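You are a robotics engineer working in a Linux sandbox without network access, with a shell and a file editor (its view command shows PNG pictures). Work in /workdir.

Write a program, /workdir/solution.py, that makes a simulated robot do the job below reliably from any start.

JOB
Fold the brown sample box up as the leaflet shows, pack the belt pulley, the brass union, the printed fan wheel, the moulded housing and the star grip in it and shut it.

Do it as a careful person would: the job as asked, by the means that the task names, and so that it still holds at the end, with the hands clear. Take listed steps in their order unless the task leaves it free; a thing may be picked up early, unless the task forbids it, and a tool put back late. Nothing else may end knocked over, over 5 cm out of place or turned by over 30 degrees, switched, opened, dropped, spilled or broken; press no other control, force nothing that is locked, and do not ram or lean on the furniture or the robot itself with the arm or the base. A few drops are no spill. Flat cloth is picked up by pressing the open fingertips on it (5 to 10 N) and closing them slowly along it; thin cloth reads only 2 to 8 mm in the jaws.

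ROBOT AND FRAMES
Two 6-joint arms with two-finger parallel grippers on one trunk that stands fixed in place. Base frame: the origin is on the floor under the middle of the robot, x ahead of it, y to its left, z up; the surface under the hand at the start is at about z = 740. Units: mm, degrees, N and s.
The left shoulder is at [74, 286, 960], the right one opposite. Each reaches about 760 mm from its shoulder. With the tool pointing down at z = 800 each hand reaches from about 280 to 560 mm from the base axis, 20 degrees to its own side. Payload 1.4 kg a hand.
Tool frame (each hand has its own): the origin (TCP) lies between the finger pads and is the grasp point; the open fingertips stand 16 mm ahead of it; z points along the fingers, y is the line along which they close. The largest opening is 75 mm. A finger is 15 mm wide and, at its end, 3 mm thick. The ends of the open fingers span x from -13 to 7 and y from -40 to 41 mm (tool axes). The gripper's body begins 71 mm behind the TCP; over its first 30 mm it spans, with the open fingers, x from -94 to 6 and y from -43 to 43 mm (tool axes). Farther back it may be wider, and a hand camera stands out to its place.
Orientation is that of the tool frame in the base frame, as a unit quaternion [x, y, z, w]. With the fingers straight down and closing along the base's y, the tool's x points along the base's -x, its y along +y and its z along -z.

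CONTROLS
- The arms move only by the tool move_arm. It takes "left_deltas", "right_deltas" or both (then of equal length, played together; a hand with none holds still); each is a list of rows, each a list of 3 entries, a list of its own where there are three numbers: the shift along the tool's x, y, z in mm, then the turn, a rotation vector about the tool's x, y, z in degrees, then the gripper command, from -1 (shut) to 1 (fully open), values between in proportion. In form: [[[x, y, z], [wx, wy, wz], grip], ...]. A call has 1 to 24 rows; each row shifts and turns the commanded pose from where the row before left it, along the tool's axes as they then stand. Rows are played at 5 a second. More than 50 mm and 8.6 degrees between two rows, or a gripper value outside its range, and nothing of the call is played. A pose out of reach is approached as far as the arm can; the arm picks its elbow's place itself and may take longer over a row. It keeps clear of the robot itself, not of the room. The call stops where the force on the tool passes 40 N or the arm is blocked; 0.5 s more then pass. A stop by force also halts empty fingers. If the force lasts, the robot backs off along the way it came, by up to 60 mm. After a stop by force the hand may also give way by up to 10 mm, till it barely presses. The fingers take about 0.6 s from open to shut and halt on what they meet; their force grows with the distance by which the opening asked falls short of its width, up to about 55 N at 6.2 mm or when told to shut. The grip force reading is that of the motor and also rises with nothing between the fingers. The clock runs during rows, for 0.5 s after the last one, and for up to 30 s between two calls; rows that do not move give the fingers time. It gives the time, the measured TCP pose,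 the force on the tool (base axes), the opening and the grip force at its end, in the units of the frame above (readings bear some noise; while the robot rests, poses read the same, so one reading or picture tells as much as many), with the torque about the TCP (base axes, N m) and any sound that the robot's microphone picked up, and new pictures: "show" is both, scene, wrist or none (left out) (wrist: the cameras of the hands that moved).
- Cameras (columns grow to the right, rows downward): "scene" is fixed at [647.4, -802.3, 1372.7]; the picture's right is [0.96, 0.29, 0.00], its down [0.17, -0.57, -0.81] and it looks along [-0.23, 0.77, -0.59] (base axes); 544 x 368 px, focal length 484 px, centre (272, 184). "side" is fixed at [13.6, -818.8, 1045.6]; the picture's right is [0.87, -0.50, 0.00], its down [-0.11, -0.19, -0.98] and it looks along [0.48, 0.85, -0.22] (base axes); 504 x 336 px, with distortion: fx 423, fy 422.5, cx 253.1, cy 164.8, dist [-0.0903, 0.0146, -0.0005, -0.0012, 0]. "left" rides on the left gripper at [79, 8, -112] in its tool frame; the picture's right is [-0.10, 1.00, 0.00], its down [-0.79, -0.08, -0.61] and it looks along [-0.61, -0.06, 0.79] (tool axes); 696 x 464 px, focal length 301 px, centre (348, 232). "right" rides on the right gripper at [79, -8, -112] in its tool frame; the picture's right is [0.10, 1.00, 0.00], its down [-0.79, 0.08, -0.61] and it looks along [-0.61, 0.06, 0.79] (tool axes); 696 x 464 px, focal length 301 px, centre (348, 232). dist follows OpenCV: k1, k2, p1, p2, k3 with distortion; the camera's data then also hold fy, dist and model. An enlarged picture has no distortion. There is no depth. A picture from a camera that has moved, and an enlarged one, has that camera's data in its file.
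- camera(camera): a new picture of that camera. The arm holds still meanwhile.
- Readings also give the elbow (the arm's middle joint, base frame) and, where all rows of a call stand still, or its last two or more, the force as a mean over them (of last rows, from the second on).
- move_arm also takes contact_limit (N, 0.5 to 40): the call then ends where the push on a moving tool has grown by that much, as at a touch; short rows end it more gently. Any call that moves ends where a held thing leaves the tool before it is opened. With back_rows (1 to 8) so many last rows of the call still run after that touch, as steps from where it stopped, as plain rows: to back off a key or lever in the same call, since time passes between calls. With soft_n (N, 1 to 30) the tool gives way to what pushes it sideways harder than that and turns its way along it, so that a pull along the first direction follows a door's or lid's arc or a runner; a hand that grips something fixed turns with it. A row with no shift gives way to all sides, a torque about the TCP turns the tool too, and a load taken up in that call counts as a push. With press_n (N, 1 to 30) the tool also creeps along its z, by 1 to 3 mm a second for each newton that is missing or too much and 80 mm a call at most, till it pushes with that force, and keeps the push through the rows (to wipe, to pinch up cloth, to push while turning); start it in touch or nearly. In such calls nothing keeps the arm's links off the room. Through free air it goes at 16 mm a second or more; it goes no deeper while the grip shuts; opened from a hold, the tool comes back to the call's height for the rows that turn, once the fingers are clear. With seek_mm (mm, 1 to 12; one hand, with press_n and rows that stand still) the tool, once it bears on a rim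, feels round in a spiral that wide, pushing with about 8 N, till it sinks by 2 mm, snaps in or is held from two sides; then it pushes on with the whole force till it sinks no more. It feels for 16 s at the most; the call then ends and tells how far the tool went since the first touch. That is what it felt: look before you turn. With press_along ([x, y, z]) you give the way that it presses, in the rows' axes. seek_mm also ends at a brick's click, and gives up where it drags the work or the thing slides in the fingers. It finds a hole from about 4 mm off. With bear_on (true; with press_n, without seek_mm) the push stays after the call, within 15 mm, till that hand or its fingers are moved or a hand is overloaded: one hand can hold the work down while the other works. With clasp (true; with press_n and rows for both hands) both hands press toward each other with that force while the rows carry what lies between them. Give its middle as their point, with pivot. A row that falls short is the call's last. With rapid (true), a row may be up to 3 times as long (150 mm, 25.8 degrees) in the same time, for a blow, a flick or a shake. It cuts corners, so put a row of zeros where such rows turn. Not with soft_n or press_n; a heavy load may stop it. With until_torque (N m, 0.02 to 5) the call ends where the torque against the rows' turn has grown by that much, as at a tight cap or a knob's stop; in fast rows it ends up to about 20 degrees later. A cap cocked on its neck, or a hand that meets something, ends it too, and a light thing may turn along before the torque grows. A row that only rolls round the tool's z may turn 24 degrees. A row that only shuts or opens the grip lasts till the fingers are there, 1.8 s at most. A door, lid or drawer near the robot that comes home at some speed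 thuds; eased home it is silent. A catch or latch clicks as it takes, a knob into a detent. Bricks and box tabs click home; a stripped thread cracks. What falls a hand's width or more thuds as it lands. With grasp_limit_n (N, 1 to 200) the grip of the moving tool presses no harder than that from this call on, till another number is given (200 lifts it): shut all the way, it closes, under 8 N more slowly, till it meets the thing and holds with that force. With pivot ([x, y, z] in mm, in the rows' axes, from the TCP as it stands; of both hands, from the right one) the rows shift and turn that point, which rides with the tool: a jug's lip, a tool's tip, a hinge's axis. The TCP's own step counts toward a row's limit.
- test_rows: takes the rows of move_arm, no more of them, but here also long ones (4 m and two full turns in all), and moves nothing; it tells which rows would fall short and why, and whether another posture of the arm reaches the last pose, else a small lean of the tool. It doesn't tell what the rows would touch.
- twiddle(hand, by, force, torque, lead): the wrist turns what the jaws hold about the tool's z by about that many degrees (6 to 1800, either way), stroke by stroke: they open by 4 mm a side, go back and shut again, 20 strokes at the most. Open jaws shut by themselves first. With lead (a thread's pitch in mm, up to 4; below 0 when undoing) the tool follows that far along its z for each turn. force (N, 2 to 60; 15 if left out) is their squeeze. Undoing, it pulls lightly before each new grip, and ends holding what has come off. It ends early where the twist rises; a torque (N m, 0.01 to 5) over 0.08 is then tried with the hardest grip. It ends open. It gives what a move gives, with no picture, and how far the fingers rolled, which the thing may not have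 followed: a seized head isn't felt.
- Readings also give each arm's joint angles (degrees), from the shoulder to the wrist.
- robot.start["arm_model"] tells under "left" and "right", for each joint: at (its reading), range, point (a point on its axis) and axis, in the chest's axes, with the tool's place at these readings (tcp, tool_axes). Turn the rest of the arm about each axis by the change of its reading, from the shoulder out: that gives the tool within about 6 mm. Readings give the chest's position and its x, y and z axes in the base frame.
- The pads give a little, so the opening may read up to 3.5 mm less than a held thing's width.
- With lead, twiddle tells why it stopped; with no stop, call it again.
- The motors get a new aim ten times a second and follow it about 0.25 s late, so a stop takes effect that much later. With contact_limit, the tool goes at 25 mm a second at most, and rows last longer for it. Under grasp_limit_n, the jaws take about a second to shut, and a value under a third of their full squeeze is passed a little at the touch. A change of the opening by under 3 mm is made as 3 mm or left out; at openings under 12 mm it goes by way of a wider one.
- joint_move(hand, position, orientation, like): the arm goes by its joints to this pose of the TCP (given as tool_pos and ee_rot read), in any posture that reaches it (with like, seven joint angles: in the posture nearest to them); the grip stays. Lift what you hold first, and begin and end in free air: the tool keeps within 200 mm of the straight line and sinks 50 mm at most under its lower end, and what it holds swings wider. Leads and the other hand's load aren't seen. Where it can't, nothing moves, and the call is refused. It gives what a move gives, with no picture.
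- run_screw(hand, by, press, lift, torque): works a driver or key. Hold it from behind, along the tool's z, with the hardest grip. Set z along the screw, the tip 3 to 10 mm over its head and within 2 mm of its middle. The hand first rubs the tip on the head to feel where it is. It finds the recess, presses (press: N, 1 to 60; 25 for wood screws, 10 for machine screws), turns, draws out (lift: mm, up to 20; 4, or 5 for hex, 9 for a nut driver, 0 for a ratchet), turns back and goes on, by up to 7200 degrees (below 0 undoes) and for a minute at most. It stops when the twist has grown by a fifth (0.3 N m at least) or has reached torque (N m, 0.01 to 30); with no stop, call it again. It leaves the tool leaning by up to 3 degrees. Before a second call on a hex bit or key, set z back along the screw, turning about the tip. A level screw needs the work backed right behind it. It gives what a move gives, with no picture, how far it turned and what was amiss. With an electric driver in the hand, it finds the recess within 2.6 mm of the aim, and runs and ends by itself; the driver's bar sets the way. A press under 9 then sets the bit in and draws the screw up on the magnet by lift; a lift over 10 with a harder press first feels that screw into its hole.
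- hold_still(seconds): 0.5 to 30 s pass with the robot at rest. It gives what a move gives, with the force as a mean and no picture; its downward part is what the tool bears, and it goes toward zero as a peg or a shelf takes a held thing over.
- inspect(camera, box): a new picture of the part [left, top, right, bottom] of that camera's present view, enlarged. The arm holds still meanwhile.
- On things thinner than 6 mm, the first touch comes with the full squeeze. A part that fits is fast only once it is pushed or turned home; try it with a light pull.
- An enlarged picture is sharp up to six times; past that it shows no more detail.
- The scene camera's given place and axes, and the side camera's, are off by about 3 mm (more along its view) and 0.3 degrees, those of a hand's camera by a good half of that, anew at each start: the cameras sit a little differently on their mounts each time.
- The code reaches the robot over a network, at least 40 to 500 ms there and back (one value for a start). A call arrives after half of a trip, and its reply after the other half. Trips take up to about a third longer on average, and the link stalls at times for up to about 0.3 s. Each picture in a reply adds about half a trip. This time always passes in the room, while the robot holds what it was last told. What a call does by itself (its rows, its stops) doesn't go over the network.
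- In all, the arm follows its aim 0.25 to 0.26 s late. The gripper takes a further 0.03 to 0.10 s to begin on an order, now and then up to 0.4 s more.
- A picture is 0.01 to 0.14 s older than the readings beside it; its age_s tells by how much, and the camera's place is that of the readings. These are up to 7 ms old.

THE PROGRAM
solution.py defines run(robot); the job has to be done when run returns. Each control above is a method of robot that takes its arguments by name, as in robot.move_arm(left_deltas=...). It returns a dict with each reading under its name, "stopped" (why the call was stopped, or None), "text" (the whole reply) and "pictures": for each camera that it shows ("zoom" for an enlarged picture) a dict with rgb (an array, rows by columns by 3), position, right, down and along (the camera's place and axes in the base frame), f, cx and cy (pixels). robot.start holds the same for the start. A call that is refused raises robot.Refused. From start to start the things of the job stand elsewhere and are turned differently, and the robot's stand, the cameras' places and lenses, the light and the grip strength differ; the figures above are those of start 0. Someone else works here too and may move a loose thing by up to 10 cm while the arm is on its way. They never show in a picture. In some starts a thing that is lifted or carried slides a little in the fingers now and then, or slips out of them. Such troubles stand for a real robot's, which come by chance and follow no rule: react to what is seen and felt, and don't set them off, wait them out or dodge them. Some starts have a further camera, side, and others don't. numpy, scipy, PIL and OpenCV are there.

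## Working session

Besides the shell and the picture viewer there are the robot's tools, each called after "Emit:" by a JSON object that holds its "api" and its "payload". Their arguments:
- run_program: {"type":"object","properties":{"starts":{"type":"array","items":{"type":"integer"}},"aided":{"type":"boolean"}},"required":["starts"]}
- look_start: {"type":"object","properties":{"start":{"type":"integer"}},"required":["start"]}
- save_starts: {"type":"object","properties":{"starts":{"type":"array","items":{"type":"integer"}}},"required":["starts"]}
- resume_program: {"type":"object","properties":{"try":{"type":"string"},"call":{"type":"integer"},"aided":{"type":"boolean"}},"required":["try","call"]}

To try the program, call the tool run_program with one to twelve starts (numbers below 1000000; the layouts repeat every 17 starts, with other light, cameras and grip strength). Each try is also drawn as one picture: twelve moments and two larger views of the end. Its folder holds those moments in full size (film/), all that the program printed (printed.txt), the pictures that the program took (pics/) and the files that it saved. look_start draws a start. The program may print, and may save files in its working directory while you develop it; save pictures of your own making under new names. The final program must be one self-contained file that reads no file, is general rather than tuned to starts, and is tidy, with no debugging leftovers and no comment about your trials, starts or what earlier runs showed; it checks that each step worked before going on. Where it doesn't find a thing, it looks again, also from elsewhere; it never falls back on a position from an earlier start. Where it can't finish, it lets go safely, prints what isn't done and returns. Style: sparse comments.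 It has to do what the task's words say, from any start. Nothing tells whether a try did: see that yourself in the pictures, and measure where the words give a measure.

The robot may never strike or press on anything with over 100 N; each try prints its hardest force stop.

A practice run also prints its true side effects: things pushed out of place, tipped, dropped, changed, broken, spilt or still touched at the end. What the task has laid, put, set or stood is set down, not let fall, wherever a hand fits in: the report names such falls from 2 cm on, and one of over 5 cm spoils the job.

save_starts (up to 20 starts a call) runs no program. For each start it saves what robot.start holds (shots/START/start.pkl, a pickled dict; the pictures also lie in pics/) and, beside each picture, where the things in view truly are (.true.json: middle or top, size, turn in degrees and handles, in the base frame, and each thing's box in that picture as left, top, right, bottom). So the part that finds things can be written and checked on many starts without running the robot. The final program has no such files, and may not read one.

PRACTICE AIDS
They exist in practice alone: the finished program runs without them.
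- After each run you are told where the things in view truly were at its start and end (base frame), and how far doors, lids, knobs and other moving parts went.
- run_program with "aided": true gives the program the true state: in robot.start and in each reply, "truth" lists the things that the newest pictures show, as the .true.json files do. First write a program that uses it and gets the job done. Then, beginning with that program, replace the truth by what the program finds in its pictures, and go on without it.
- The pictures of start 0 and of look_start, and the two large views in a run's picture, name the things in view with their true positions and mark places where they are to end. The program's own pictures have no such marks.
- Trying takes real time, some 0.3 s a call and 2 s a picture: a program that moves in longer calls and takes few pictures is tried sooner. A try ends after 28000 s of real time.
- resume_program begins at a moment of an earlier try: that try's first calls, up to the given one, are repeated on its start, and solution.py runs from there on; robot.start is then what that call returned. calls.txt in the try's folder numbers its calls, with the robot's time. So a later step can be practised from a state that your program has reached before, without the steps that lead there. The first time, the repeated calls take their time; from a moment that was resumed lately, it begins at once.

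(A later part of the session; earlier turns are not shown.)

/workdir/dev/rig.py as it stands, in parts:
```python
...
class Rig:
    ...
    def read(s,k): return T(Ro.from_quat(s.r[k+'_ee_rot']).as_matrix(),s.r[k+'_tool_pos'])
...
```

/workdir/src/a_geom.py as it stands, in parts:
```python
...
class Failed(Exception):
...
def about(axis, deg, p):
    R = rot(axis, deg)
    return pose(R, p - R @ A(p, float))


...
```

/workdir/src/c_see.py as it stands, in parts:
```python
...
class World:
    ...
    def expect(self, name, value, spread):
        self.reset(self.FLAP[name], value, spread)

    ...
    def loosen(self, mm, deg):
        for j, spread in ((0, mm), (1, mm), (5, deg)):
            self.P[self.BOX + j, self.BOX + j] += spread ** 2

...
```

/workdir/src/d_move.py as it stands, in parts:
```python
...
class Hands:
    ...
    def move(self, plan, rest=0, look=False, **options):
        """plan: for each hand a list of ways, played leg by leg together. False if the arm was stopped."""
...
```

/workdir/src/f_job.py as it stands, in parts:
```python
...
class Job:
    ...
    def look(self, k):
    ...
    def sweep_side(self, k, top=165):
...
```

```bash
cd /workdir; cat src/f_job.py; cat dev/y.py; cat dev/b
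```

```text
# ---------------------------------------------------------------- the job

def touching(R, F, r, s, length, half=200, gap=0, width=0):
    """The pose, and the tool point, at which the fingers touch the outside of the flap F with their tip at (r, s)."""
    points = finger_points(width)
    M = pose(R, at(F, [r, s, 0]) - R @ TIP)
    P = at(inv(F) @ M, points)
    i = np.argmax(np.where((P[:, 0] < length) & (abs(P[:, 1]) < half), P[:, 2], -np.inf))
    return pose(None, -F[:3, 2] * (P[i, 2] + HALF_CARD + gap)) @ M, points[i]


def facing(z, x):
    return hand((0, 0, 0), z, x)[:3, :3]


def inward(k, dip):
    """Fingers pointing from that hand's side toward the middle, the camera toward the robot."""
    return facing(lean(-90 * SIGN[k], dip), -X)


def tip_at(R, p, width=0, push=(0, 0, 0), pt=TIP, **more):
    return Way(pose(R, p - R @ pt), width, push, pt, **more)


class Job:
    def __init__(self, robot):
        self.robot = robot
        self.world = World(740)
        self.world.place(robot.B)  #D
        self.hands = Hands(robot, self.world)
        self.parts = {n: A(t['centre'], float) for n, t in robot.things.items() if 'box' not in n and 'centre' in t}  #D

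    def go(self, plan, frame=None, **options):
        B = self.world.box() if frame is None else frame
        plan = {k: [w.seen_from(B) for w in (ways if isinstance(ways, list) else [ways])] for k, ways in plan.items()}
        audit(self, plan)  #D
        done = self.hands.move(plan, **options)
        if options.get('look'):
            for k in plan:
                self.look(k)
        return done

    def look(self, k):
        view = self.hands.view(k)
        before = spy_look(self, view)  #D
        if self.hands.reply[k + '_width'] > 74:
            self.world.fit_mount(view)
        good = self.world.update(view)
        spy_looked(self, view, before, good)  #D
        return good

    def here(self, k):
        return Way(inv(self.world.box()) @ self.hands.where(k))

    def flap(self, name, angle):
        return flap_frame(name, {**self.world.angles(), name: angle})

    def survey(self, stations):
        frame = pose(None, self.world.box()[:3, 3])
        for p, z, x in stations:
            self.go({k: Way(hand(A(p) * [1, s, 1], z * [1, s, 1], A(x) * [1, s, 1]), 75, swing=True, speed=40)
                     for k, s in SIGN.items()}, frame, look=True)

    def calibrate(self):
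        self.survey([([-60, 150, 170], lean(-20, 85), [-1, .3, 0]), ([-20, 150, 110], lean(-80, 60), [0, 1, 0]),
                     ([-30, 130, 130], lean(0, 70), [0, 1, 0]), ([0, 110, 90], lean(-60, 70), [0, -1, 0])])

    def straighten(self):
        B = self.world.box()
        ys = A([p[1] for p in self.parts.values()])
        left, right = ys[ys > B[1, 3]].min(), ys[ys < B[1, 3]].max()
        middle = (left + right) / 2
        goal = pose(None, (np.clip(B[0, 3], 350, 380), np.clip(0, min(right + 210, middle), max(left - 210, middle)), B[2, 3]))
        u = np.clip(370 - B[0, 3], -50, 50)
        spots = {k: A([u, 110 * s, 2.8]) for k, s in SIGN.items()}

        def ways(frame, up=0, press=0, drag=0, **more):
            slide = {k: unit(at(goal, p) - at(B, p) + 1e-6) for k, p in spots.items()}
            return {k: tip_at(inward(k, 65), at(frame, p) + Z * up, 0, slide[k] * drag - Z * press, **more) for k, p in spots.items()}

        def legs(*steps):
            return {k: [step[k] for step in steps] for k in SIGN}
        self.go(legs(ways(B, 35, swing=True), ways(B, speed=10), ways(B, 0, 6, speed=10)), np.eye(4))
        self.go(legs(*[ways(blend(B, goal, t, np.zeros(3)), 0, 6, 1.8, speed=10) for t in (.02, .25, .5, .75, 1)],
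                     ways(goal, 0, 6), ways(goal, speed=10), ways(goal, 40)), np.eye(4))
        self.world.place(goal)
        self.world.loosen(8, 3)
        self.survey([([0, 130, 110], lean(-75, 70), [-1, 0, 0]), ([-30, 150, 90], lean(-60, 80), [-.3, 1, 0])])
        rep(self, 'straight')  #D

    def hold(self, k, u, v, push=(0, 0, -15), dip=52):
        """Ways that put a fingertip on flat card and press it to the table."""
        R, p = inward(k, dip), A([u, v, 4.4])
        return [tip_at(R, p + Z * 45, swing=True), tip_at(R, p, speed=10), tip_at(R, p, push=push, speed=10)]

    def let_up(self, k, rise=45):
        way = self.here(k)
        return [way.but(speed=8), way.shifted(Z * 12, speed=5), way.shifted(Z * rise)]

    def tip_by_edge(self, k):
        """Lifts the blank by the friction of one pad on its edge, till the far side wall keeps a bend."""
        o, s = OTHER[k], SIGN[k]
        R = inward(k, 83)
        pad = A([0, 35 * np.sign(R[1, 1] * s), 16])
        crease = A([30, -s * 91.3, HALF_CARD])

        def edge(angle, out=0, up=0, press=0, down=0, **more):
            T = rot(X, s * angle)
            lift = (.2 + 1.3 * min(angle / 12, 1)) * (press > 0) - down
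            return tip_at(R, crease + T @ [0, s * (228.2 + out), up - HALF_CARD], 70, T @ [0, -s * press, lift], pad, **more)
        hold = self.hold(o, 30, -s * 116, (0, 2 * s, -15))
        self.go({o: hold[0], k: edge(0, 8, 30, swing=True)}, look=True)
        self.go({o: hold[1:], k: [edge(0, 5, 6, speed=10), edge(0, 5, down=2, speed=5)]})
        self.go({k: edge(0, press=5.5, down=2, speed=6)}, rest=1)
        rep(self, 'in', k, pad)  #D
        self.go({k: [edge(0, press=5.5, speed=4), edge(3, press=5.5, speed=4), edge(12, press=5.5, speed=8), edge(22, press=5.5, speed=8), edge(32, press=5.5, speed=8)]})
        rep(self, 'top', k, pad, [f'{o} side', f'{o} wing'], zoom=([0, 0, 50], 330))  #D
        self.go({k: [edge(22, press=4, speed=10), edge(13, press=4, down=1.3, speed=10), edge(12, speed=8), edge(12, 12, speed=8)]})
        self.go({o: self.let_up(o), k: edge(12, 20, 20)})
        self.world.loosen(4, 2)
        self.world.expect(f'{o} side', 12, 5)
        self.world.expect(f'{o} wing', 8, 5)
        rep(self, 'set', names=[f'{o} side', f'{o} wing'])  #D

    def sweep_side(self, k, top=165):
        o, s, name = OTHER[k], SIGN[k], f'{k} side'

        def under(angle, gap=0, force=4, **more):
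            dip = np.interp(angle, [15, 90, 150], [55, 78, 88])
            F = self.flap(name, angle)
            M, pt = touching(inward(k, dip), F, np.interp(angle, [15, 60], [41, 36]), 0, 45.6, gap=gap)
            slant = max(0, dip - 4 - angle)
            push = rot(X, s * slant) @ F[:3, 2] * force / cos(slant)
            return Way(pose(None, Z * max(0, 2 - at(M, TIP)[2])) @ M, 0, push, pt, **more)
        hold = self.hold(o, 0, -s * 15, (0, s * 1.5, -16))
        self.go({o: hold[0], k: tip_at(inward(k, 55), [0, s * 150, 40], swing=True)}, look=True)
        start = self.world.angle(name)
        self.go({o: hold[1:], k: [tip_at(inward(k, 55), [0, s * 144, 10], speed=10), tip_at(inward(k, 55), [0, s * 144, 2], push=-Z, speed=6)]})
        self.go({k: under(start, force=0, speed=5).but(push=-Z)}, rest=1)
        rep(self, 'under', k, names=[name], zoom=([0, s * 130, 10], 90))  #D
        self.go({k: [under(a, speed=6) for a in np.linspace(start + 4, 60, 5)]})
        rep(self, 'a60', k, names=[name])  #D
        self.go({k: [under(a, force=3.5, speed=8) for a in np.linspace(75, top, 7)]}, rest=2)
        rep(self, f'a{top}', k, names=[name], zoom=([0, s * 70, 10], 150))  #D
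        self.go({k: [under(a, force=0, speed=15) for a in (140, 115, 90, 70)] + [under(70, 5, 0).shifted(Z * 50)]})
        self.go({o: self.let_up(o)})
        self.world.loosen(3, 2)
        self.world.expect(name, 88, 6)
        rep(self, 'rest', names=[name])  #D

    def tip_by_wall(self, k, name, hold):
        """Lifts the box by a side wall till the flap that the other hand holds down keeps a bend."""
        o, s, wall = OTHER[k], SIGN[k], f'{k} side'
        axis, point = CREASES[name]

        def grip(angle=0, width=0, out=0, force=0, **more):
            F = self.flap(wall, self.world.angle(wall))
            M = hand(at(F, [22 + out, 0, 0]) + X * 20, -F[:3, 0], -X)
            D = about(axis, angle, point)
            lever = at(D @ M, TIP) - point
            lift = np.cross(axis, lever)
            return Way(D @ M, width, lift * force * 260 / (lift @ lift), **more)
        self.go({o: hold[0], k: grip(0, 40, 50, swing=True)}, look=True)
        self.go({o: hold[1:], k: [grip(0, 40, speed=12), grip(0, 40)]})
        self.go({k: grip()}, rest=2)
        self.go({k: [grip(a, force=1, speed=8) for a in (12, 23, 34)]})
        rep(self, 'top', k, names=[name, wall], zoom=([0, 0, 50], 330))  #D
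        self.go({k: grip(14, speed=8)})
        self.go({o: self.let_up(o), k: [grip(14), grip(0, speed=8), grip(0)]})
        self.go({k: [grip(0, 40), grip(0, 40), grip(0, 40, 55)]})
        self.world.loosen(4, 2)
        self.world.expect(name, 13, 5)
        rep(self, 'set', names=[name, wall])  #D

    def sweep_ear(self, k, end, top=160):
        s, name = SIGN[k], f'{k} {end} ear'
        R = facing(lean(-90 * s, 85) + .3 * X, -X)

        def behind(angle, gap=0, force=1, **more):
            F = self.flap(name, angle)
            M, pt = touching(R, F, 34, 5 * np.sign(F[2, 1]), 55, 20, gap)
            return Way(M, 0, F[:3, 2] * force, pt, **more)
        self.go({k: [behind(0, 10, 0, swing=True).shifted(Z * 40), behind(0, 10, 0, speed=15)]})
        self.go({k: [behind(a, speed=10) for a in np.linspace(0, top, 9)]}, rest=2)
        rep(self, f'{end} ear', k, names=[name, f'{k} side'], zoom=([0, s * 70, 20], 200))  #D
        self.go({k: [behind(a, force=0, speed=15) for a in (135, 110, 85, 60)] + [behind(60, force=0).shifted(Z * 40)]})
        self.world.expect(name, 85, 8)
        rep(self, 'rest', names=[name, f'{k} side'])  #D

    def fold_ears(self, k):
        o, s = OTHER[k], SIGN[k]
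        hold = self.hold(o, 0, -s * 15, (0, 0, -10))
        self.go({o: hold[0], k: tip_at(inward(k, 75), [-30, s * 120, 90], swing=True)}, look=True)
        self.go({o: hold[1:]})
        for end in ('front', 'back'):
            self.sweep_ear(k, end)
        self.go({o: self.let_up(o, 70)})

    def steps(self):
        return [('calibrate', self.calibrate), ('straighten', self.straighten),
                ('tip left', lambda: self.tip_by_edge('right')), ('left side', lambda: self.sweep_side('left')),
                ('tip right', lambda: self.tip_by_wall('left', 'right side', self.hold('right', 20, -116))),
                ('right side', lambda: self.sweep_side('right')),
                ('left ears', lambda: self.fold_ears('left')), ('right ears', lambda: self.fold_ears('right'))]


import pickle,builtins,base64,zlib,traceback
np.set_printoptions(precision=1,suppress=True,linewidth=220)
_log=None;VIEWS=[];I=lambda v:' '.join(f'{x:.0f}' for x in v);FEED=True;ZOOM=True
def print(*a):
    global _log
    if _log is None: _log=open('log.txt','w')
    builtins.print(*a,file=_log,flush=True)
class Spy:
    def __init__(s,robot,n=0): s.r=robot;s.start=robot.start;s.Refused=robot.Refused;s.n=n;s.ang={};s.B=None;s.tilt=(0,0);s.things={};s.take(robot.start)
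    def take(s,r):
        s.t=r.get('clock',0)
        for t in r.get('truth') or []:
            if 'now' in t: s.ang[t['name'][17:].replace('lid wing','wing').replace('wall top','top').replace(' wall','').replace('lid flap','tuck')]=(t['now'],s.n)
            elif t['name']=='brown sample box': s.B=pose(rot(Z,t['yaw']+90),[*t['centre'][:2],740]);s.tilt=(t['tilt'],t['centre'][2])
            s.things[t['name']]=t
        if r.get('stopped'): print('STOP',s.n,r['stopped'][:150])
        for l in r.get('text','').split('\n'):
            if 'truth' in l[:8]: continue
            if ('short' in l or 'clear of' in l) and not r.get('stopped'): print('SHORT',s.n,l[:200])
            if 'sound' in l or 'click' in l: print('SOUND',s.n,l[:120])
    def __getattr__(s,name):
        def f(**k):
            r=getattr(s.r,name)(**k);s.n+=1;s.take(r);return r
        return f
    def a(s,*names): return [(s.ang[n][0] if s.ang[n][1]==s.n else f'({s.ang[n][0]})') if n in s.ang else '?' for n in names]
def audit(j,plan):
    for k,v in plan.items():
        w=min(v,key=lambda w:room(k,w.M))
        if room(k,w.M)<1: print('LIMIT',j.robot.n,k,I(ik(k,w.M)[0]),round(ik(k,w.M)[1]))
def spy_look(j,v):
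    s=j.robot;w=j.world
    VIEWS.append(dict(n=s.n,k=v.k,pic=v.pic,tool=j.hands.reading(v.k),q=v.q,x=w.x.copy(),P=w.P.copy(),ang=dict(s.ang),B=s.B,tilt=s.tilt,width=j.hands.reply[v.k+'_width']))
    if FEED:
        for n,(a,i) in s.ang.items():
            if i>=s.n-1 and abs(a-w.angle(n))>1.5: w.expect(n,a,2)
    return at(inv(w.box())@j.hands.where(v.k),TIP)
def spy_looked(j,v,b,g):
    d=at(inv(j.world.box())@j.hands.where(v.k),TIP)-b
    if j.robot.n>6 and (abs(d).max()>6 or sum(g.values())<30): print('  look',j.robot.n,v.k,sum(g.values()),d)
def zoom(j,P,size,cam='side'):
    pics=j.pics;cam=cam if cam in pics else 'scene';c=pics[cam];C=hand(c['position'],c['along'],c['right'],(0,0,0));Pc=at(inv(C)@j.world.box(),P);m=project(c,Pc);h=size/2*c['f']/Pc[2];H,W=c['size']
    j.robot.inspect(camera=cam,box=[int(x) for x in (max(0,m[0]-h*W/H),max(0,m[1]-h),min(W,m[0]+h*W/H),min(H,m[1]+h))])
def rep(j,tag,k=None,pt=TIP,names=(),**kw):
    s=j.robot;B=j.world.box();D=inv(B)@s.B if s.B is not None else np.eye(4)
    print(s.n,tag,*(['|',I(at(inv(B)@j.hands.where(k),pt)),'| F',I(B[:3,:3].T@j.hands.bearing(k)),'w',round(j.hands.reply[k+'_width'])] if k else []),'| dB',I([*D[:2,3],turn_of(D)[2],s.tilt[0]]),'|',*s.a(*names))
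    if 'zoom' in kw and ZOOM: zoom(j,*kw['zoom'])
def snapshot(j):
    return dict(n=j.robot.n,spy={k:getattr(j.robot,k) for k in('ang','B','things')},world=vars(j.world),hands={k:v for k,v in vars(j.hands).items() if k not in('robot','world','reply')},job={k:v for k,v in vars(j).items() if k not in('robot','world','hands')})
RESUME=None;UNTIL=None
def run(robot):
    st=pickle.loads(zlib.decompress(base64.b64decode(RESUME[1]))) if RESUME else None
    spy=Spy(robot,st['n'] if st else 0)
    if st:
        spy.ang={**st['spy']['ang'],**spy.ang};spy.things={**st['spy']['things'],**spy.things};spy.B=st['spy']['B'] if spy.B is None else spy.B
    j=Job(spy)
    if st: vars(j.world).update(st['world']);vars(j.hands).update(st['hands']);vars(j).update(st['job'])
    else: j.pics={n:{**{k:v for k,v in c.items() if k!='rgb'},'size':c['rgb'].shape[:2]} for n,c in robot.start['pictures'].items()}
    steps=j.steps();names=[n for n,_ in steps];marks={}
    try:
        for i,(n,f) in enumerate(steps):
            if st and i<names.index(RESUME[0]): continue
            marks[n]=pickle.dumps(snapshot(j));print('#',n,spy.n,round(spy.t));f()
            if n==UNTIL: break
    except Exception: print(traceback.format_exc()[-700:])
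    marks['end']=pickle.dumps(snapshot(j));pickle.dump(marks,open('marks.pkl','wb'));pickle.dump(VIEWS,open('views.pkl','wb'))
#!/usr/bin/env python3
"""dev/b [until=STEP] [from=RUN:MARK[:STEP]] [NAME=value ...]  builds a dev solution.py"""
import sys,glob,pickle,zlib,base64,ast
s=''.join(open(f).read() for f in sorted(glob.glob('/workdir/src/[a-y]*.py')))+open('/workdir/dev/y.py').read()
for a in sys.argv[1:]:
    k,v=a.split('=',1)
    if k=='until': s+=f'UNTIL={v!r}\n'
    elif k=='from':
        r,m,*st=v.split(':');d=sorted(glob.glob(f'/workdir/runs/{r}*'))[-1];b=pickle.load(open(d+'/marks.pkl','rb'))[m]
        s+=f'RESUME=({(st or [m])[0]!r},{base64.b64encode(zlib.compress(b)).decode()!r})\n';print('resume',d.split('/')[-1],'call',pickle.loads(b)['n'])
    elif k=='add': s+=open(v).read()
    else: s+=f'{k}={v}\n'
ast.parse(s);open('/workdir/solution.py','w').write(s)
```

```bash
cd /workdir; ls start0/pics runs | head -60; cat dev/fake.py dev/lg dev/sheet.py; cat tmp/lib.py; ls shots/0 shots/0/pics 2>/dev/null
```

```text
runs:
002_start4
003_start4
004_start0
005_start4
006_start4
007_start4
008_start4
009_start4
010_start4
011_start4
012_start0
012_start4
012_start7
013_start0
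013_start12
013_start7
014_start4
015_start4
016_start12
016_start4
017_start13
017_start4
017_start7
017_start8
018_start13
019_start13
020_start12
020_start13
020_start4
020_start8
021_start16
021_start4
021_start9

start0/pics:
000_left.json
000_left.png
000_right.json
000_right.png
000_scene.json
000_scene.png
000_side.json
000_side.png
"""dry run of solution.py against a trivial robot: catches typos and joint limits. args: layouts"""
import sys,pickle,json,glob,numpy as np,os
from scipy.spatial.transform import Rotation as Ro
os.makedirs('/workdir/tmp/dry',exist_ok=True);src=open('/workdir/solution.py').read();os.chdir('/workdir/tmp/dry')
for n in map(int,sys.argv[1:]):
    st=pickle.load(open(f'/workdir/shots/{n}/start.pkl','rb'));tr=[t for f in glob.glob(f'/workdir/shots/{n}/pics/*.true.json') for t in json.load(open(f))['things']]
    G={};exec(src,G);G['FEED']=False;G['DRY']=True
    class R:
        Refused=RuntimeError
        def __init__(s): s.start=dict(st,truth=tr);s.r=dict(st);s.t=0
        def move_arm(s,**k):
            r=dict(s.r,stopped=None,text='')
            for h in('left','right'):
                M=G['pose'](Ro.from_quat(r[h+'_ee_rot']).as_matrix(),r[h+'_tool_pos'])
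                for d,w,g in k.get(h+'_deltas',[]): M=M@G['twist'](np.r_[d,w]);r[h+'_width']=(g+1)*37.5
                r[h+'_tool_pos']=M[:3,3];r[h+'_ee_rot']=Ro.from_matrix(M[:3,:3]).as_quat()
            s.t+=.7+.2*max(len(k.get(h+'_deltas',[])) for h in('left','right'));r['clock']=s.t;s.r=r;return r
        def __getattr__(s,n): return lambda **k:s.r
    G['World'].update=lambda s,v:{f:50 for f in G['FLAPS']};G['World'].fit_mount=lambda s,v:None
    r=R();G['run'](r);print('layout',n,'sim time',round(r.t));step='';tb=False;seen=set()
    for l in open('log.txt'):
        if l[0]=='#': step=l[2:].rsplit(' ',2)[0]
        tb=tb or 'Traceback' in l or 'File "' in l
        if tb or (('LIMIT' in l or 'CLASH' in l) and (step,l[:5]) not in seen): print('  ',step,l.rstrip()[:160]);seen.add((step,l[:5]))
#!/bin/bash
cd /workdir; date; d=$(ls -d runs/* | tail -${1:-1}); for x in $d; do echo == $x; cat $x/log.txt $x/printed.txt; done
import sys,glob,cv2,numpy as np,os
run=sorted(glob.glob('/workdir/runs/'+(sys.argv[1] if sys.argv[1]!='.' else '')+'*'))[-1];pat=sys.argv[2];sel=sys.argv[3] if len(sys.argv)>3 else ':';cols=int(sys.argv[4]) if len(sys.argv)>4 else 4
f=sorted(glob.glob(run+'/film/*.png')) if pat=='film' else sorted([x for p in pat.split(',') for x in glob.glob(run+'/pics/*'+p+'*.png')],key=lambda x:int(os.path.basename(x).split('_')[0]))
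if sel.startswith('n'): 
    a,b=[int(x) for x in sel[1:].split('-')];f=[x for x in f if a<=int(os.path.basename(x).split('_')[0])<=b]
else: f=eval('f['+sel+']') if ':' in sel else [f[int(i)] for i in sel.split(',')]
w=min(696,1600//cols);h=w*2//3;ims=[]
for x in f:
    im=cv2.resize(cv2.imread(x),(w,h),interpolation=cv2.INTER_AREA);cv2.putText(im,os.path.basename(x)[:-4],(3,15),0,.5,(0,0,255),1);ims.append(im)
while len(ims)%cols: ims.append(ims[0]*0)
cv2.imwrite('/workdir/tmp/a.png',np.vstack([np.hstack(ims[i:i+cols]) for i in range(0,len(ims),cols)]));print(run,len(f))
import pickle,time,glob,json,sys
exec(''.join(open(f).read() for f in sorted(glob.glob('/workdir/src/[abc]*.py'))))
np.set_printoptions(precision=1,suppress=True,linewidth=200)
def draw(W,v,col=(0,0,255),im=None,sc=1):
    if im is None: im=cv2.resize(v.pic['rgb'][...,::-1],None,fx=sc,fy=sc,interpolation=cv2.INTER_CUBIC)
    m,n,px,J,fl=W.outline(v,W.x)
    for a,b in zip((m+.5)*sc-.5,n): cv2.line(im,tuple(np.round(a).astype(int)),tuple(np.round(a+b*3).astype(int)),col,1)
    return im
def sheet(ims,c):
    while len(ims)%c: ims.append(ims[0]*0)
    cv2.imwrite('/workdir/tmp/a.png',np.vstack([np.hstack(ims[i:i+c]) for i in range(0,len(ims),c)]))
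shots/0:
pics
start.pkl

shots/0/pics:
000_left.json
000_left.png
000_left.true.json
000_right.json
000_right.png
000_right.true.json
000_scene.json
000_scene.png
000_scene.true.json
000_side.json
000_side.png
000_side.true.json
```

View /workdir/start0/pics/000_scene.png

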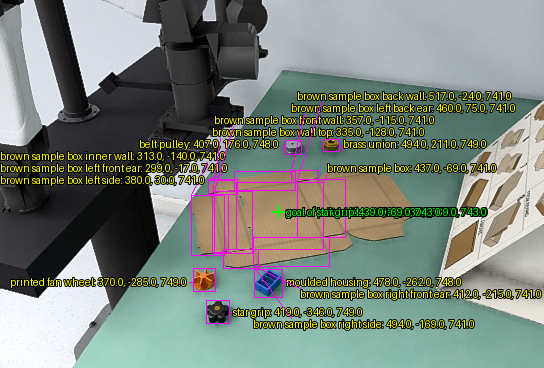

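View /workdir/start0/pics/000_side.png

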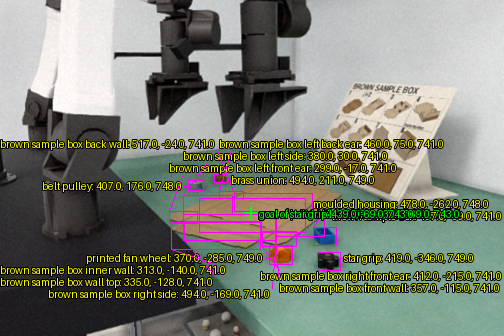

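```bash
cd /workdir; python3 - <<'E'
s=open('src/f_job.py').read()
s=s.replace("""        done = self.hands.move(plan, **options)
        if options.get('look'):
            for k in plan:
                self.look(k)
        return done
""","""        if not self.hands.move(plan, **options):
            raise Failed('the arm was stopped')
        if options.get('look'):
            for k in plan:
                self.look(k)
""")
s=s.replace("D = about(axis, angle, point)","D = about(axis, -angle, point)").replace("lift = np.cross(axis, lever)","lift = np.cross(lever, axis)")
s=s.replace("def sweep_side(self, k, top=165)","def sweep_side(self, k, top=150)").replace("for a in (140, 115, 90, 70)","for a in (130, 110, 90, 70)").replace("self.world.expect(name, 88, 6)","self.world.expect(name, 75, 4)")
s=s.replace("self.world.loosen(8, 3)","self.world.loosen(15, 5)")
open('src/f_job.py','w').write(s)
E
dev/b; python3 dev/fake.py 4 13
```

```text
layout 4 sim time 156
   tip right LIMIT 28 left 37 58 43 90 105 39 17
layout 13 sim time 155
   tip right LIMIT 28 left 39 64 33 96 105 40 7
```

Emit:
{"api": "run_program", "payload": {"starts": [4,13], "aided": true}}

```text
start 4: the program ran to its end; ended at 193 s after 64 calls; force stops 0; side effects: none; picture: runs/022_start4/film.png
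truly, at the start (base frame, mm): brown sample box middle [415.0, -12.0, 741.0], turned -87.0 degrees; belt pulley middle [312.0, 252.0, 748.0], turned -93.0 degrees; brown sample box inside top [417.0, -12.0, 743.0], turned -87.0 degrees; brass union middle [420.0, 229.0, 749.0], turned -16.0 degrees; printed fan wheel middle [243.0, -194.0, 749.0], turned -96.0 degrees; moulded housing middle [393.0, -239.0, 748.0], turned 61.0 degrees; star grip middle [308.0, -313.0, 749.0], turned -71.0 degrees; brown sample box left front ear middle [314.0, 96.0, 741.0], turned to -0.0 degrees (shut 90.0, open 0.0); brown sample box left side middle [408.0, 102.0, 741.0], turned to 0.0 degrees (shut 90.0, open 0.0); brown sample box front wall middle [324.0, -18.0, 741.0], turned to -0.0 degrees (shut 90.0, open 0.0); brown sample box wall top middle [298.0, -20.0, 741.0], turned to -0.0 degrees (shut 90.0, open 0.0); brown sample box inner wall middle [272.0, -21.0, 741.0], turned to 0.0 degrees (shut 90.0, open 0.0); brown sample box right front ear middle [328.0, -132.0, 741.0], turned to -0.0 degrees (shut 90.0, open 0.0); brown sample box left back ear middle [499.0, 107.0, 741.0], turned to 0.0 degrees (shut 90.0, open 0.0); brown sample box back wall middle [507.0, -7.0, 741.0], turned to -0.0 degrees (shut 90.0, open 0.0); brown sample box right side middle [422.0, -126.0, 741.0], turned to 0.0 degrees (shut 90.0, open 0.0)
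truly, at the end (base frame, mm): brown sample box middle [395.0, 14.0, 742.0], turned -85.0 degrees; belt pulley middle [312.0, 252.0, 748.0], turned -93.0 degrees; brown sample box inside top [397.0, 14.0, 743.0], turned -85.0 degrees; brass union middle [420.0, 229.0, 749.0], turned -16.0 degrees; printed fan wheel middle [243.0, -194.0, 749.0], turned -96.0 degrees; moulded housing middle [393.0, -239.0, 748.0], turned 61.0 degrees; star grip middle [308.0, -313.0, 749.0], turned -71.0 degrees; brown sample box right back ear middle [495.0, -74.0, 763.0], turned to 1.4 degrees (shut 90.0, open 0.0); brown sample box left side middle [386.0, 111.0, 763.0], turned to 74.5 degrees (shut 90.0, open 0.0); brown sample box right side middle [404.0, -83.0, 763.0], turned to 74.9 degrees (shut 90.0, open 0.0); brown sample box back wall middle [487.0, 22.0, 742.0], turned to -0.0 degrees (shut 90.0, open 0.0); brown sample box left front ear middle [293.0, 102.0, 763.0], turned to 0.7 degrees (shut 90.0, open 0.0); brown sample box right lid wing middle [585.0, -73.0, 742.0], turned to 1.4 degrees (shut 90.0, open 0.0); brown sample box front wall middle [304.0, 5.0, 742.0], turned to 0.0 degrees (shut 90.0, open 0.0); brown sample box left back ear middle [477.0, 119.0, 763.0], turned to 0.4 degrees (shut 90.0, open 0.0); brown sample box wall top middle [278.0, 3.0, 742.0], turned to -0.1 degrees (shut 90.0, open 0.0)
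truly, parts that move: brown sample box left front ear turns from 90 (shut) to 0 (open) degrees: -0 at the start, -4.9 to 0.7 on the way, 0.7 at the end; brown sample box left side turns from 90 (shut) to 0 (open) degrees: 0 at the start, 0 to 136.9 on the way, 74.5 at the end; brown sample box front wall turns from 90 (shut) to 0 (open) degrees: -0 at the start, -0 to 0.9 on the way, 0 at the end; brown sample box wall top turns from 90 (shut) to 0 (open) degrees: -0 at the start, -0.1 to -0 on the way, -0.1 at the end; brown sample box inner wall turns from 90 (shut) to 0 (open) degrees: 0 at the start, 0 to 0.4 on the way, 0.4 at the end; brown sample box right front ear turns from 90 (shut) to 0 (open) degrees: -0 at the start, -4.6 to 7.9 on the way, 7 at the end; brown sample box left back ear turns from 90 (shut) to 0 (open) degrees: 0 at the start, -4.9 to 0.4 on the way, 0.4 at the end; brown sample box back wall turns from 90 (shut) to 0 (open) degrees: -0 at the start, -0 to 8.3 on the way, -0 at the end

start 13: the program ran to its end; ended at 174 s after 64 calls; force stops 0; side effects: none; picture: runs/022_start13/film.png
truly, at the start (base frame, mm): brown sample box middle [404.0, -59.0, 741.0], turned -89.0 degrees; belt pulley middle [320.0, 217.0, 748.0], turned -58.0 degrees; brown sample box inside top [406.0, -59.0, 743.0], turned -89.0 degrees; brass union middle [452.0, 261.0, 749.0], turned -21.0 degrees; printed fan wheel middle [285.0, -249.0, 749.0], turned -98.0 degrees; moulded housing middle [430.0, -262.0, 748.0], turned 105.0 degrees; star grip middle [356.0, -331.0, 749.0], turned -88.0 degrees; brown sample box right front ear middle [313.0, -175.0, 741.0], turned to -0.0 degrees (shut 90.0, open 0.0); brown sample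 box right side middle [407.0, -173.0, 741.0], turned to 0.0 degrees (shut 90.0, open 0.0); brown sample box left front ear middle [307.0, 53.0, 741.0], turned to -0.0 degrees (shut 90.0, open 0.0); brown sample box front wall middle [312.0, -61.0, 741.0], turned to -0.0 degrees (shut 90.0, open 0.0); brown sample box wall top middle [286.0, -62.0, 741.0], turned to -0.0 degrees (shut 90.0, open 0.0); brown sample box inner wall middle [261.0, -62.0, 741.0], turned to 0.0 degrees (shut 90.0, open 0.0); brown sample box right back ear middle [498.0, -170.0, 741.0], turned to 0.0 degrees (shut 90.0, open 0.0); brown sample box left side middle [401.0, 55.0, 741.0], turned to 0.0 degrees (shut 90.0, open 0.0); brown sample box back wall middle [496.0, -56.0, 741.0], turned to -0.0 degrees (shut 90.0, open 0.0)
truly, at the end (base frame, mm): brown sample box middle [390.0, -15.0, 741.0], turned -89.0 degrees; belt pulley middle [320.0, 217.0, 748.0], turned -58.0 degrees; brown sample box inside top [391.0, -15.0, 743.0], turned -89.0 degrees; brass union middle [452.0, 261.0, 749.0], turned -21.0 degrees; printed fan wheel middle [285.0, -249.0, 749.0], turned -98.0 degrees; moulded housing middle [430.0, -262.0, 748.0], turned 105.0 degrees; star grip middle [356.0, -331.0, 749.0], turned -88.0 degrees; brown sample box right back ear middle [482.0, -112.0, 763.0], turned to 0.8 degrees (shut 90.0, open 0.0); brown sample box left side middle [388.0, 83.0, 763.0], turned to 72.7 degrees (shut 90.0, open 0.0); brown sample box right side middle [391.0, -114.0, 763.0], turned to 72.6 degrees (shut 90.0, open 0.0); brown sample box back wall middle [481.0, -14.0, 741.0], turned to -0.0 degrees (shut 90.0, open 0.0); brown sample box left front ear middle [294.0, 81.0, 763.0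], turned to -0.2 degrees (shut 90.0, open 0.0); brown sample box right lid wing middle [572.0, -116.0, 742.0], turned to 1.4 degrees (shut 90.0, open 0.0); brown sample box front wall middle [298.0, -17.0, 742.0], turned to 0.0 degrees (shut 90.0, open 0.0); brown sample box left back ear middle [479.0, 84.0, 763.0], turned to 1.4 degrees (shut 90.0, open 0.0); brown sample box wall top middle [272.0, -17.0, 742.0], turned to -0.2 degrees (shut 90.0, open 0.0)
truly, parts that move: brown sample box right front ear turns from 90 (shut) to 0 (open) degrees: -0 at the start, -2.6 to 6.1 on the way, 5.4 at the end; brown sample box right side turns from 90 (shut) to 0 (open) degrees: 0 at the start, -0.1 to 135.7 on the way, 72.6 at the end; brown sample box left front ear turns from 90 (shut) to 0 (open) degrees: -0 at the start, -2.6 to 0.1 on the way, -0.2 at the end; brown sample box front wall turns from 90 (shut) to 0 (open) degrees: -0 at the start, -0 to 0.7 on the way, 0 at the end; brown sample box wall top turns from 90 (shut) to 0 (open) degrees: -0 at the start, -0.2 to -0 on the way, -0.2 at the end; brown sample box inner wall turns from 90 (shut) to 0 (open) degrees: 0 at the start, 0 to 0.3 on the way, 0.3 at the end; brown sample box right back ear turns from 90 (shut) to 0 (open) degrees: 0 at the start, -2.5 to 0.8 on the way, 0.8 at the end; brown sample box left side turns from 90 (shut) to 0 (open) degrees: 0 at the start, -0.1 to 135.7 on the way, 72.7 at the end
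```

```bash
cd /workdir; dev/lg 2
```

```text
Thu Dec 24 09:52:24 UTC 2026
== runs/022_start13
# calibrate 0 0
# straighten 5 16
  look 8 left 202 [-3.1 10.4 -0. ]
9 straight | dB 5 -2 0 0 |
# tip left 9 31
12 in | 28 -135 1 | F 2 7 -2 w 70 | dB 5 -2 0 0 |
13 top | 36 -71 123 | F 9 5 2 w 70 | dB 5 -2 0 2 | 1.7 1.3
16 set | dB 6 -3 0 0 | 3.3 1.3
# left side 16 53
19 under | -4 138 2 | F 2 -2 -1 w 0 | dB 6 -2 -0 0 | 3.3
21 a60 | -3 130 26 | F -2 -7 1 w 0 | dB 6 -2 -0 0 | 37.2
22 a150 | -1 67 29 | F 2 -5 -6 w 0 | dB 6 -2 -0 0 | 135.7
25 rest | dB 6 -2 -0 0 | 72.8
# tip right 25 74
LIMIT 28 left 38 62 34 93 102 40 8
SHORT 29 left hand out of reach, approached as far as the arm can: row 16 (row 16: joint 4 at its end (1 is at the shoulder); short by 3.0 mm and 1.0 degrees)
29 top | 18 58 120 | F 6 -8 2 w 2 | dB 6 -17 -0 32 | 31.3 71.4
33 set | dB 7 -5 -0 0 | 11.6 69.4
# right side 33 94
36 under | 0 -140 2 | F -0 4 -2 w 0 | dB 6 -3 -0 0 | 11.6
38 a60 | -2 -117 31 | F 1 4 2 w 0 | dB 6 -3 -0 0 | 57.7
39 a150 | -1 -68 29 | F 1 4 -6 w 0 | dB 6 -3 -0 0 | 135.7
42 rest | dB 6 -3 -0 0 | 72.6
# left ears 42 116
SHORT 45 left hand out of reach, approached as far as the arm can: row 6 (row 6: the arm would meet the robot's body; short by 12.0 mm and 0.0 degrees)
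46 front ear | -37 94 43 | F 0 -0 -1 w 0 | dB 6 -3 0 0 | -0.2 72.8
48 rest | dB 6 -3 0 0 | -0.2 72.8
50 back ear | 34 97 40 | F -4 2 0 w 0 | dB 6 -3 0 0 | 1.4 88.1
52 rest | dB 6 -3 0 0 | 1.4 72.8
# right ears 53 145
SHORT 56 right hand out of reach, approached as far as the arm can: row 6 (row 6: the arm would meet the robot's body; short by 3.0 mm and 0.0 degrees)
57 front ear | -48 -96 35 | F 3 2 -1 w 0 | dB 7 -3 0 0 | 6.1 92.5
59 rest | dB 6 -2 0 0 | 5.4 72.7
61 back ear | 33 -95 34 | F -2 -1 0 w 0 | dB 5 -2 -1 0 | -0.2 90.7
63 rest | dB 5 -2 0 0 | 0.8 72.7
== runs/022_start4
# calibrate 0 0
# straighten 5 18
9 straight | dB -2 6 1 0 |
# tip left 9 34
12 in | 28 -135 0 | F 7 10 -4 w 70 | dB -2 6 1 0 |
13 top | 27 -78 123 | F 4 2 1 w 69 | dB -2 6 1 2 | 2.5 1.6
16 set | dB -2 5 1 0 | 6.7 1.5
# left side 16 58
19 under | -2 145 2 | F 0 -6 -3 w 0 | dB -2 6 0 0 | 6.7
21 a60 | -4 128 27 | F -0 -7 1 w 0 | dB -2 6 0 0 | 42.6
22 a150 | -3 67 30 | F 2 -4 -7 w 0 | dB -2 6 0 0 | 136.8
25 rest | dB -2 7 0 0 | 74.6
# tip right 25 82
LIMIT 28 left 36 61 38 93 104 39 11
SHORT 29 left hand out of reach, approached as far as the arm can: row 16 (row 16: joint 4 at its end (1 is at the shoulder); short by 9.0 mm and 2.0 degrees)
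29 top | 17 61 118 | F 3 -3 1 w 2 | dB -1 -8 1 31 | 30.3 74.7
33 set | dB 0 2 1 0 | 10.0 71.0
# right side 33 104
36 under | -2 -145 2 | F 1 6 -5 w 0 | dB -0 4 2 0 | 10.0
38 a60 | -2 -124 28 | F 5 7 1 w 0 | dB -0 4 2 0 | 50.0
39 a150 | -1 -68 29 | F 2 4 -5 w 0 | dB -0 4 2 0 | 136.6
42 rest | dB 2 1 1 0 | 74.8
# left ears 42 128
  look 43 right 99 [ 1.2  6.6 -0.2]
SHORT 45 left hand out of reach, approached as far as the arm can: row 5 (row 5: the arm would meet the robot's body; short by 13.0 mm and 0.0 degrees)
46 front ear | -38 99 51 | F -0 0 -1 w 0 | dB 1 7 1 0 | 0.7 69.5
48 rest | dB 1 7 1 0 | 0.7 69.5
50 back ear | 28 99 49 | F -1 2 -0 w 0 | dB 1 7 1 0 | 0.4 74.6
52 rest | dB 1 7 1 0 | 0.4 74.6
# right ears 53 160
57 front ear | -48 -94 29 | F 2 1 -1 w 0 | dB 9 9 5 0 | 7.9 95.8
59 rest | dB 5 10 3 0 | 7.2 75.0
61 back ear | 34 -92 30 | F -4 -3 1 w 0 | dB 3 10 2 0 | 1.4 90.5
63 rest | dB 5 10 4 0 | 1.4 75.1
```

```bash
cd /workdir; python3 dev/sheet.py 022_start13 zoom n44-64 2
```

```text
/workdir/runs/022_start13 2
```

View /workdir/tmp/a.png

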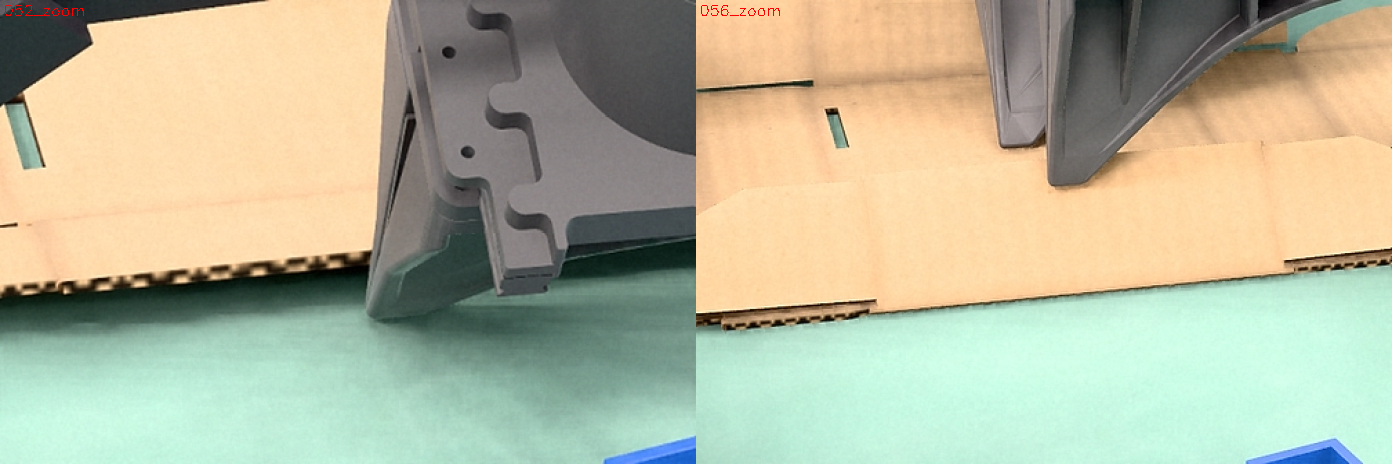

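```bash
cd /workdir; python3 dev/sheet.py 022_start13 zoom -4: 2
```

```text
/workdir/runs/022_start13 4
```

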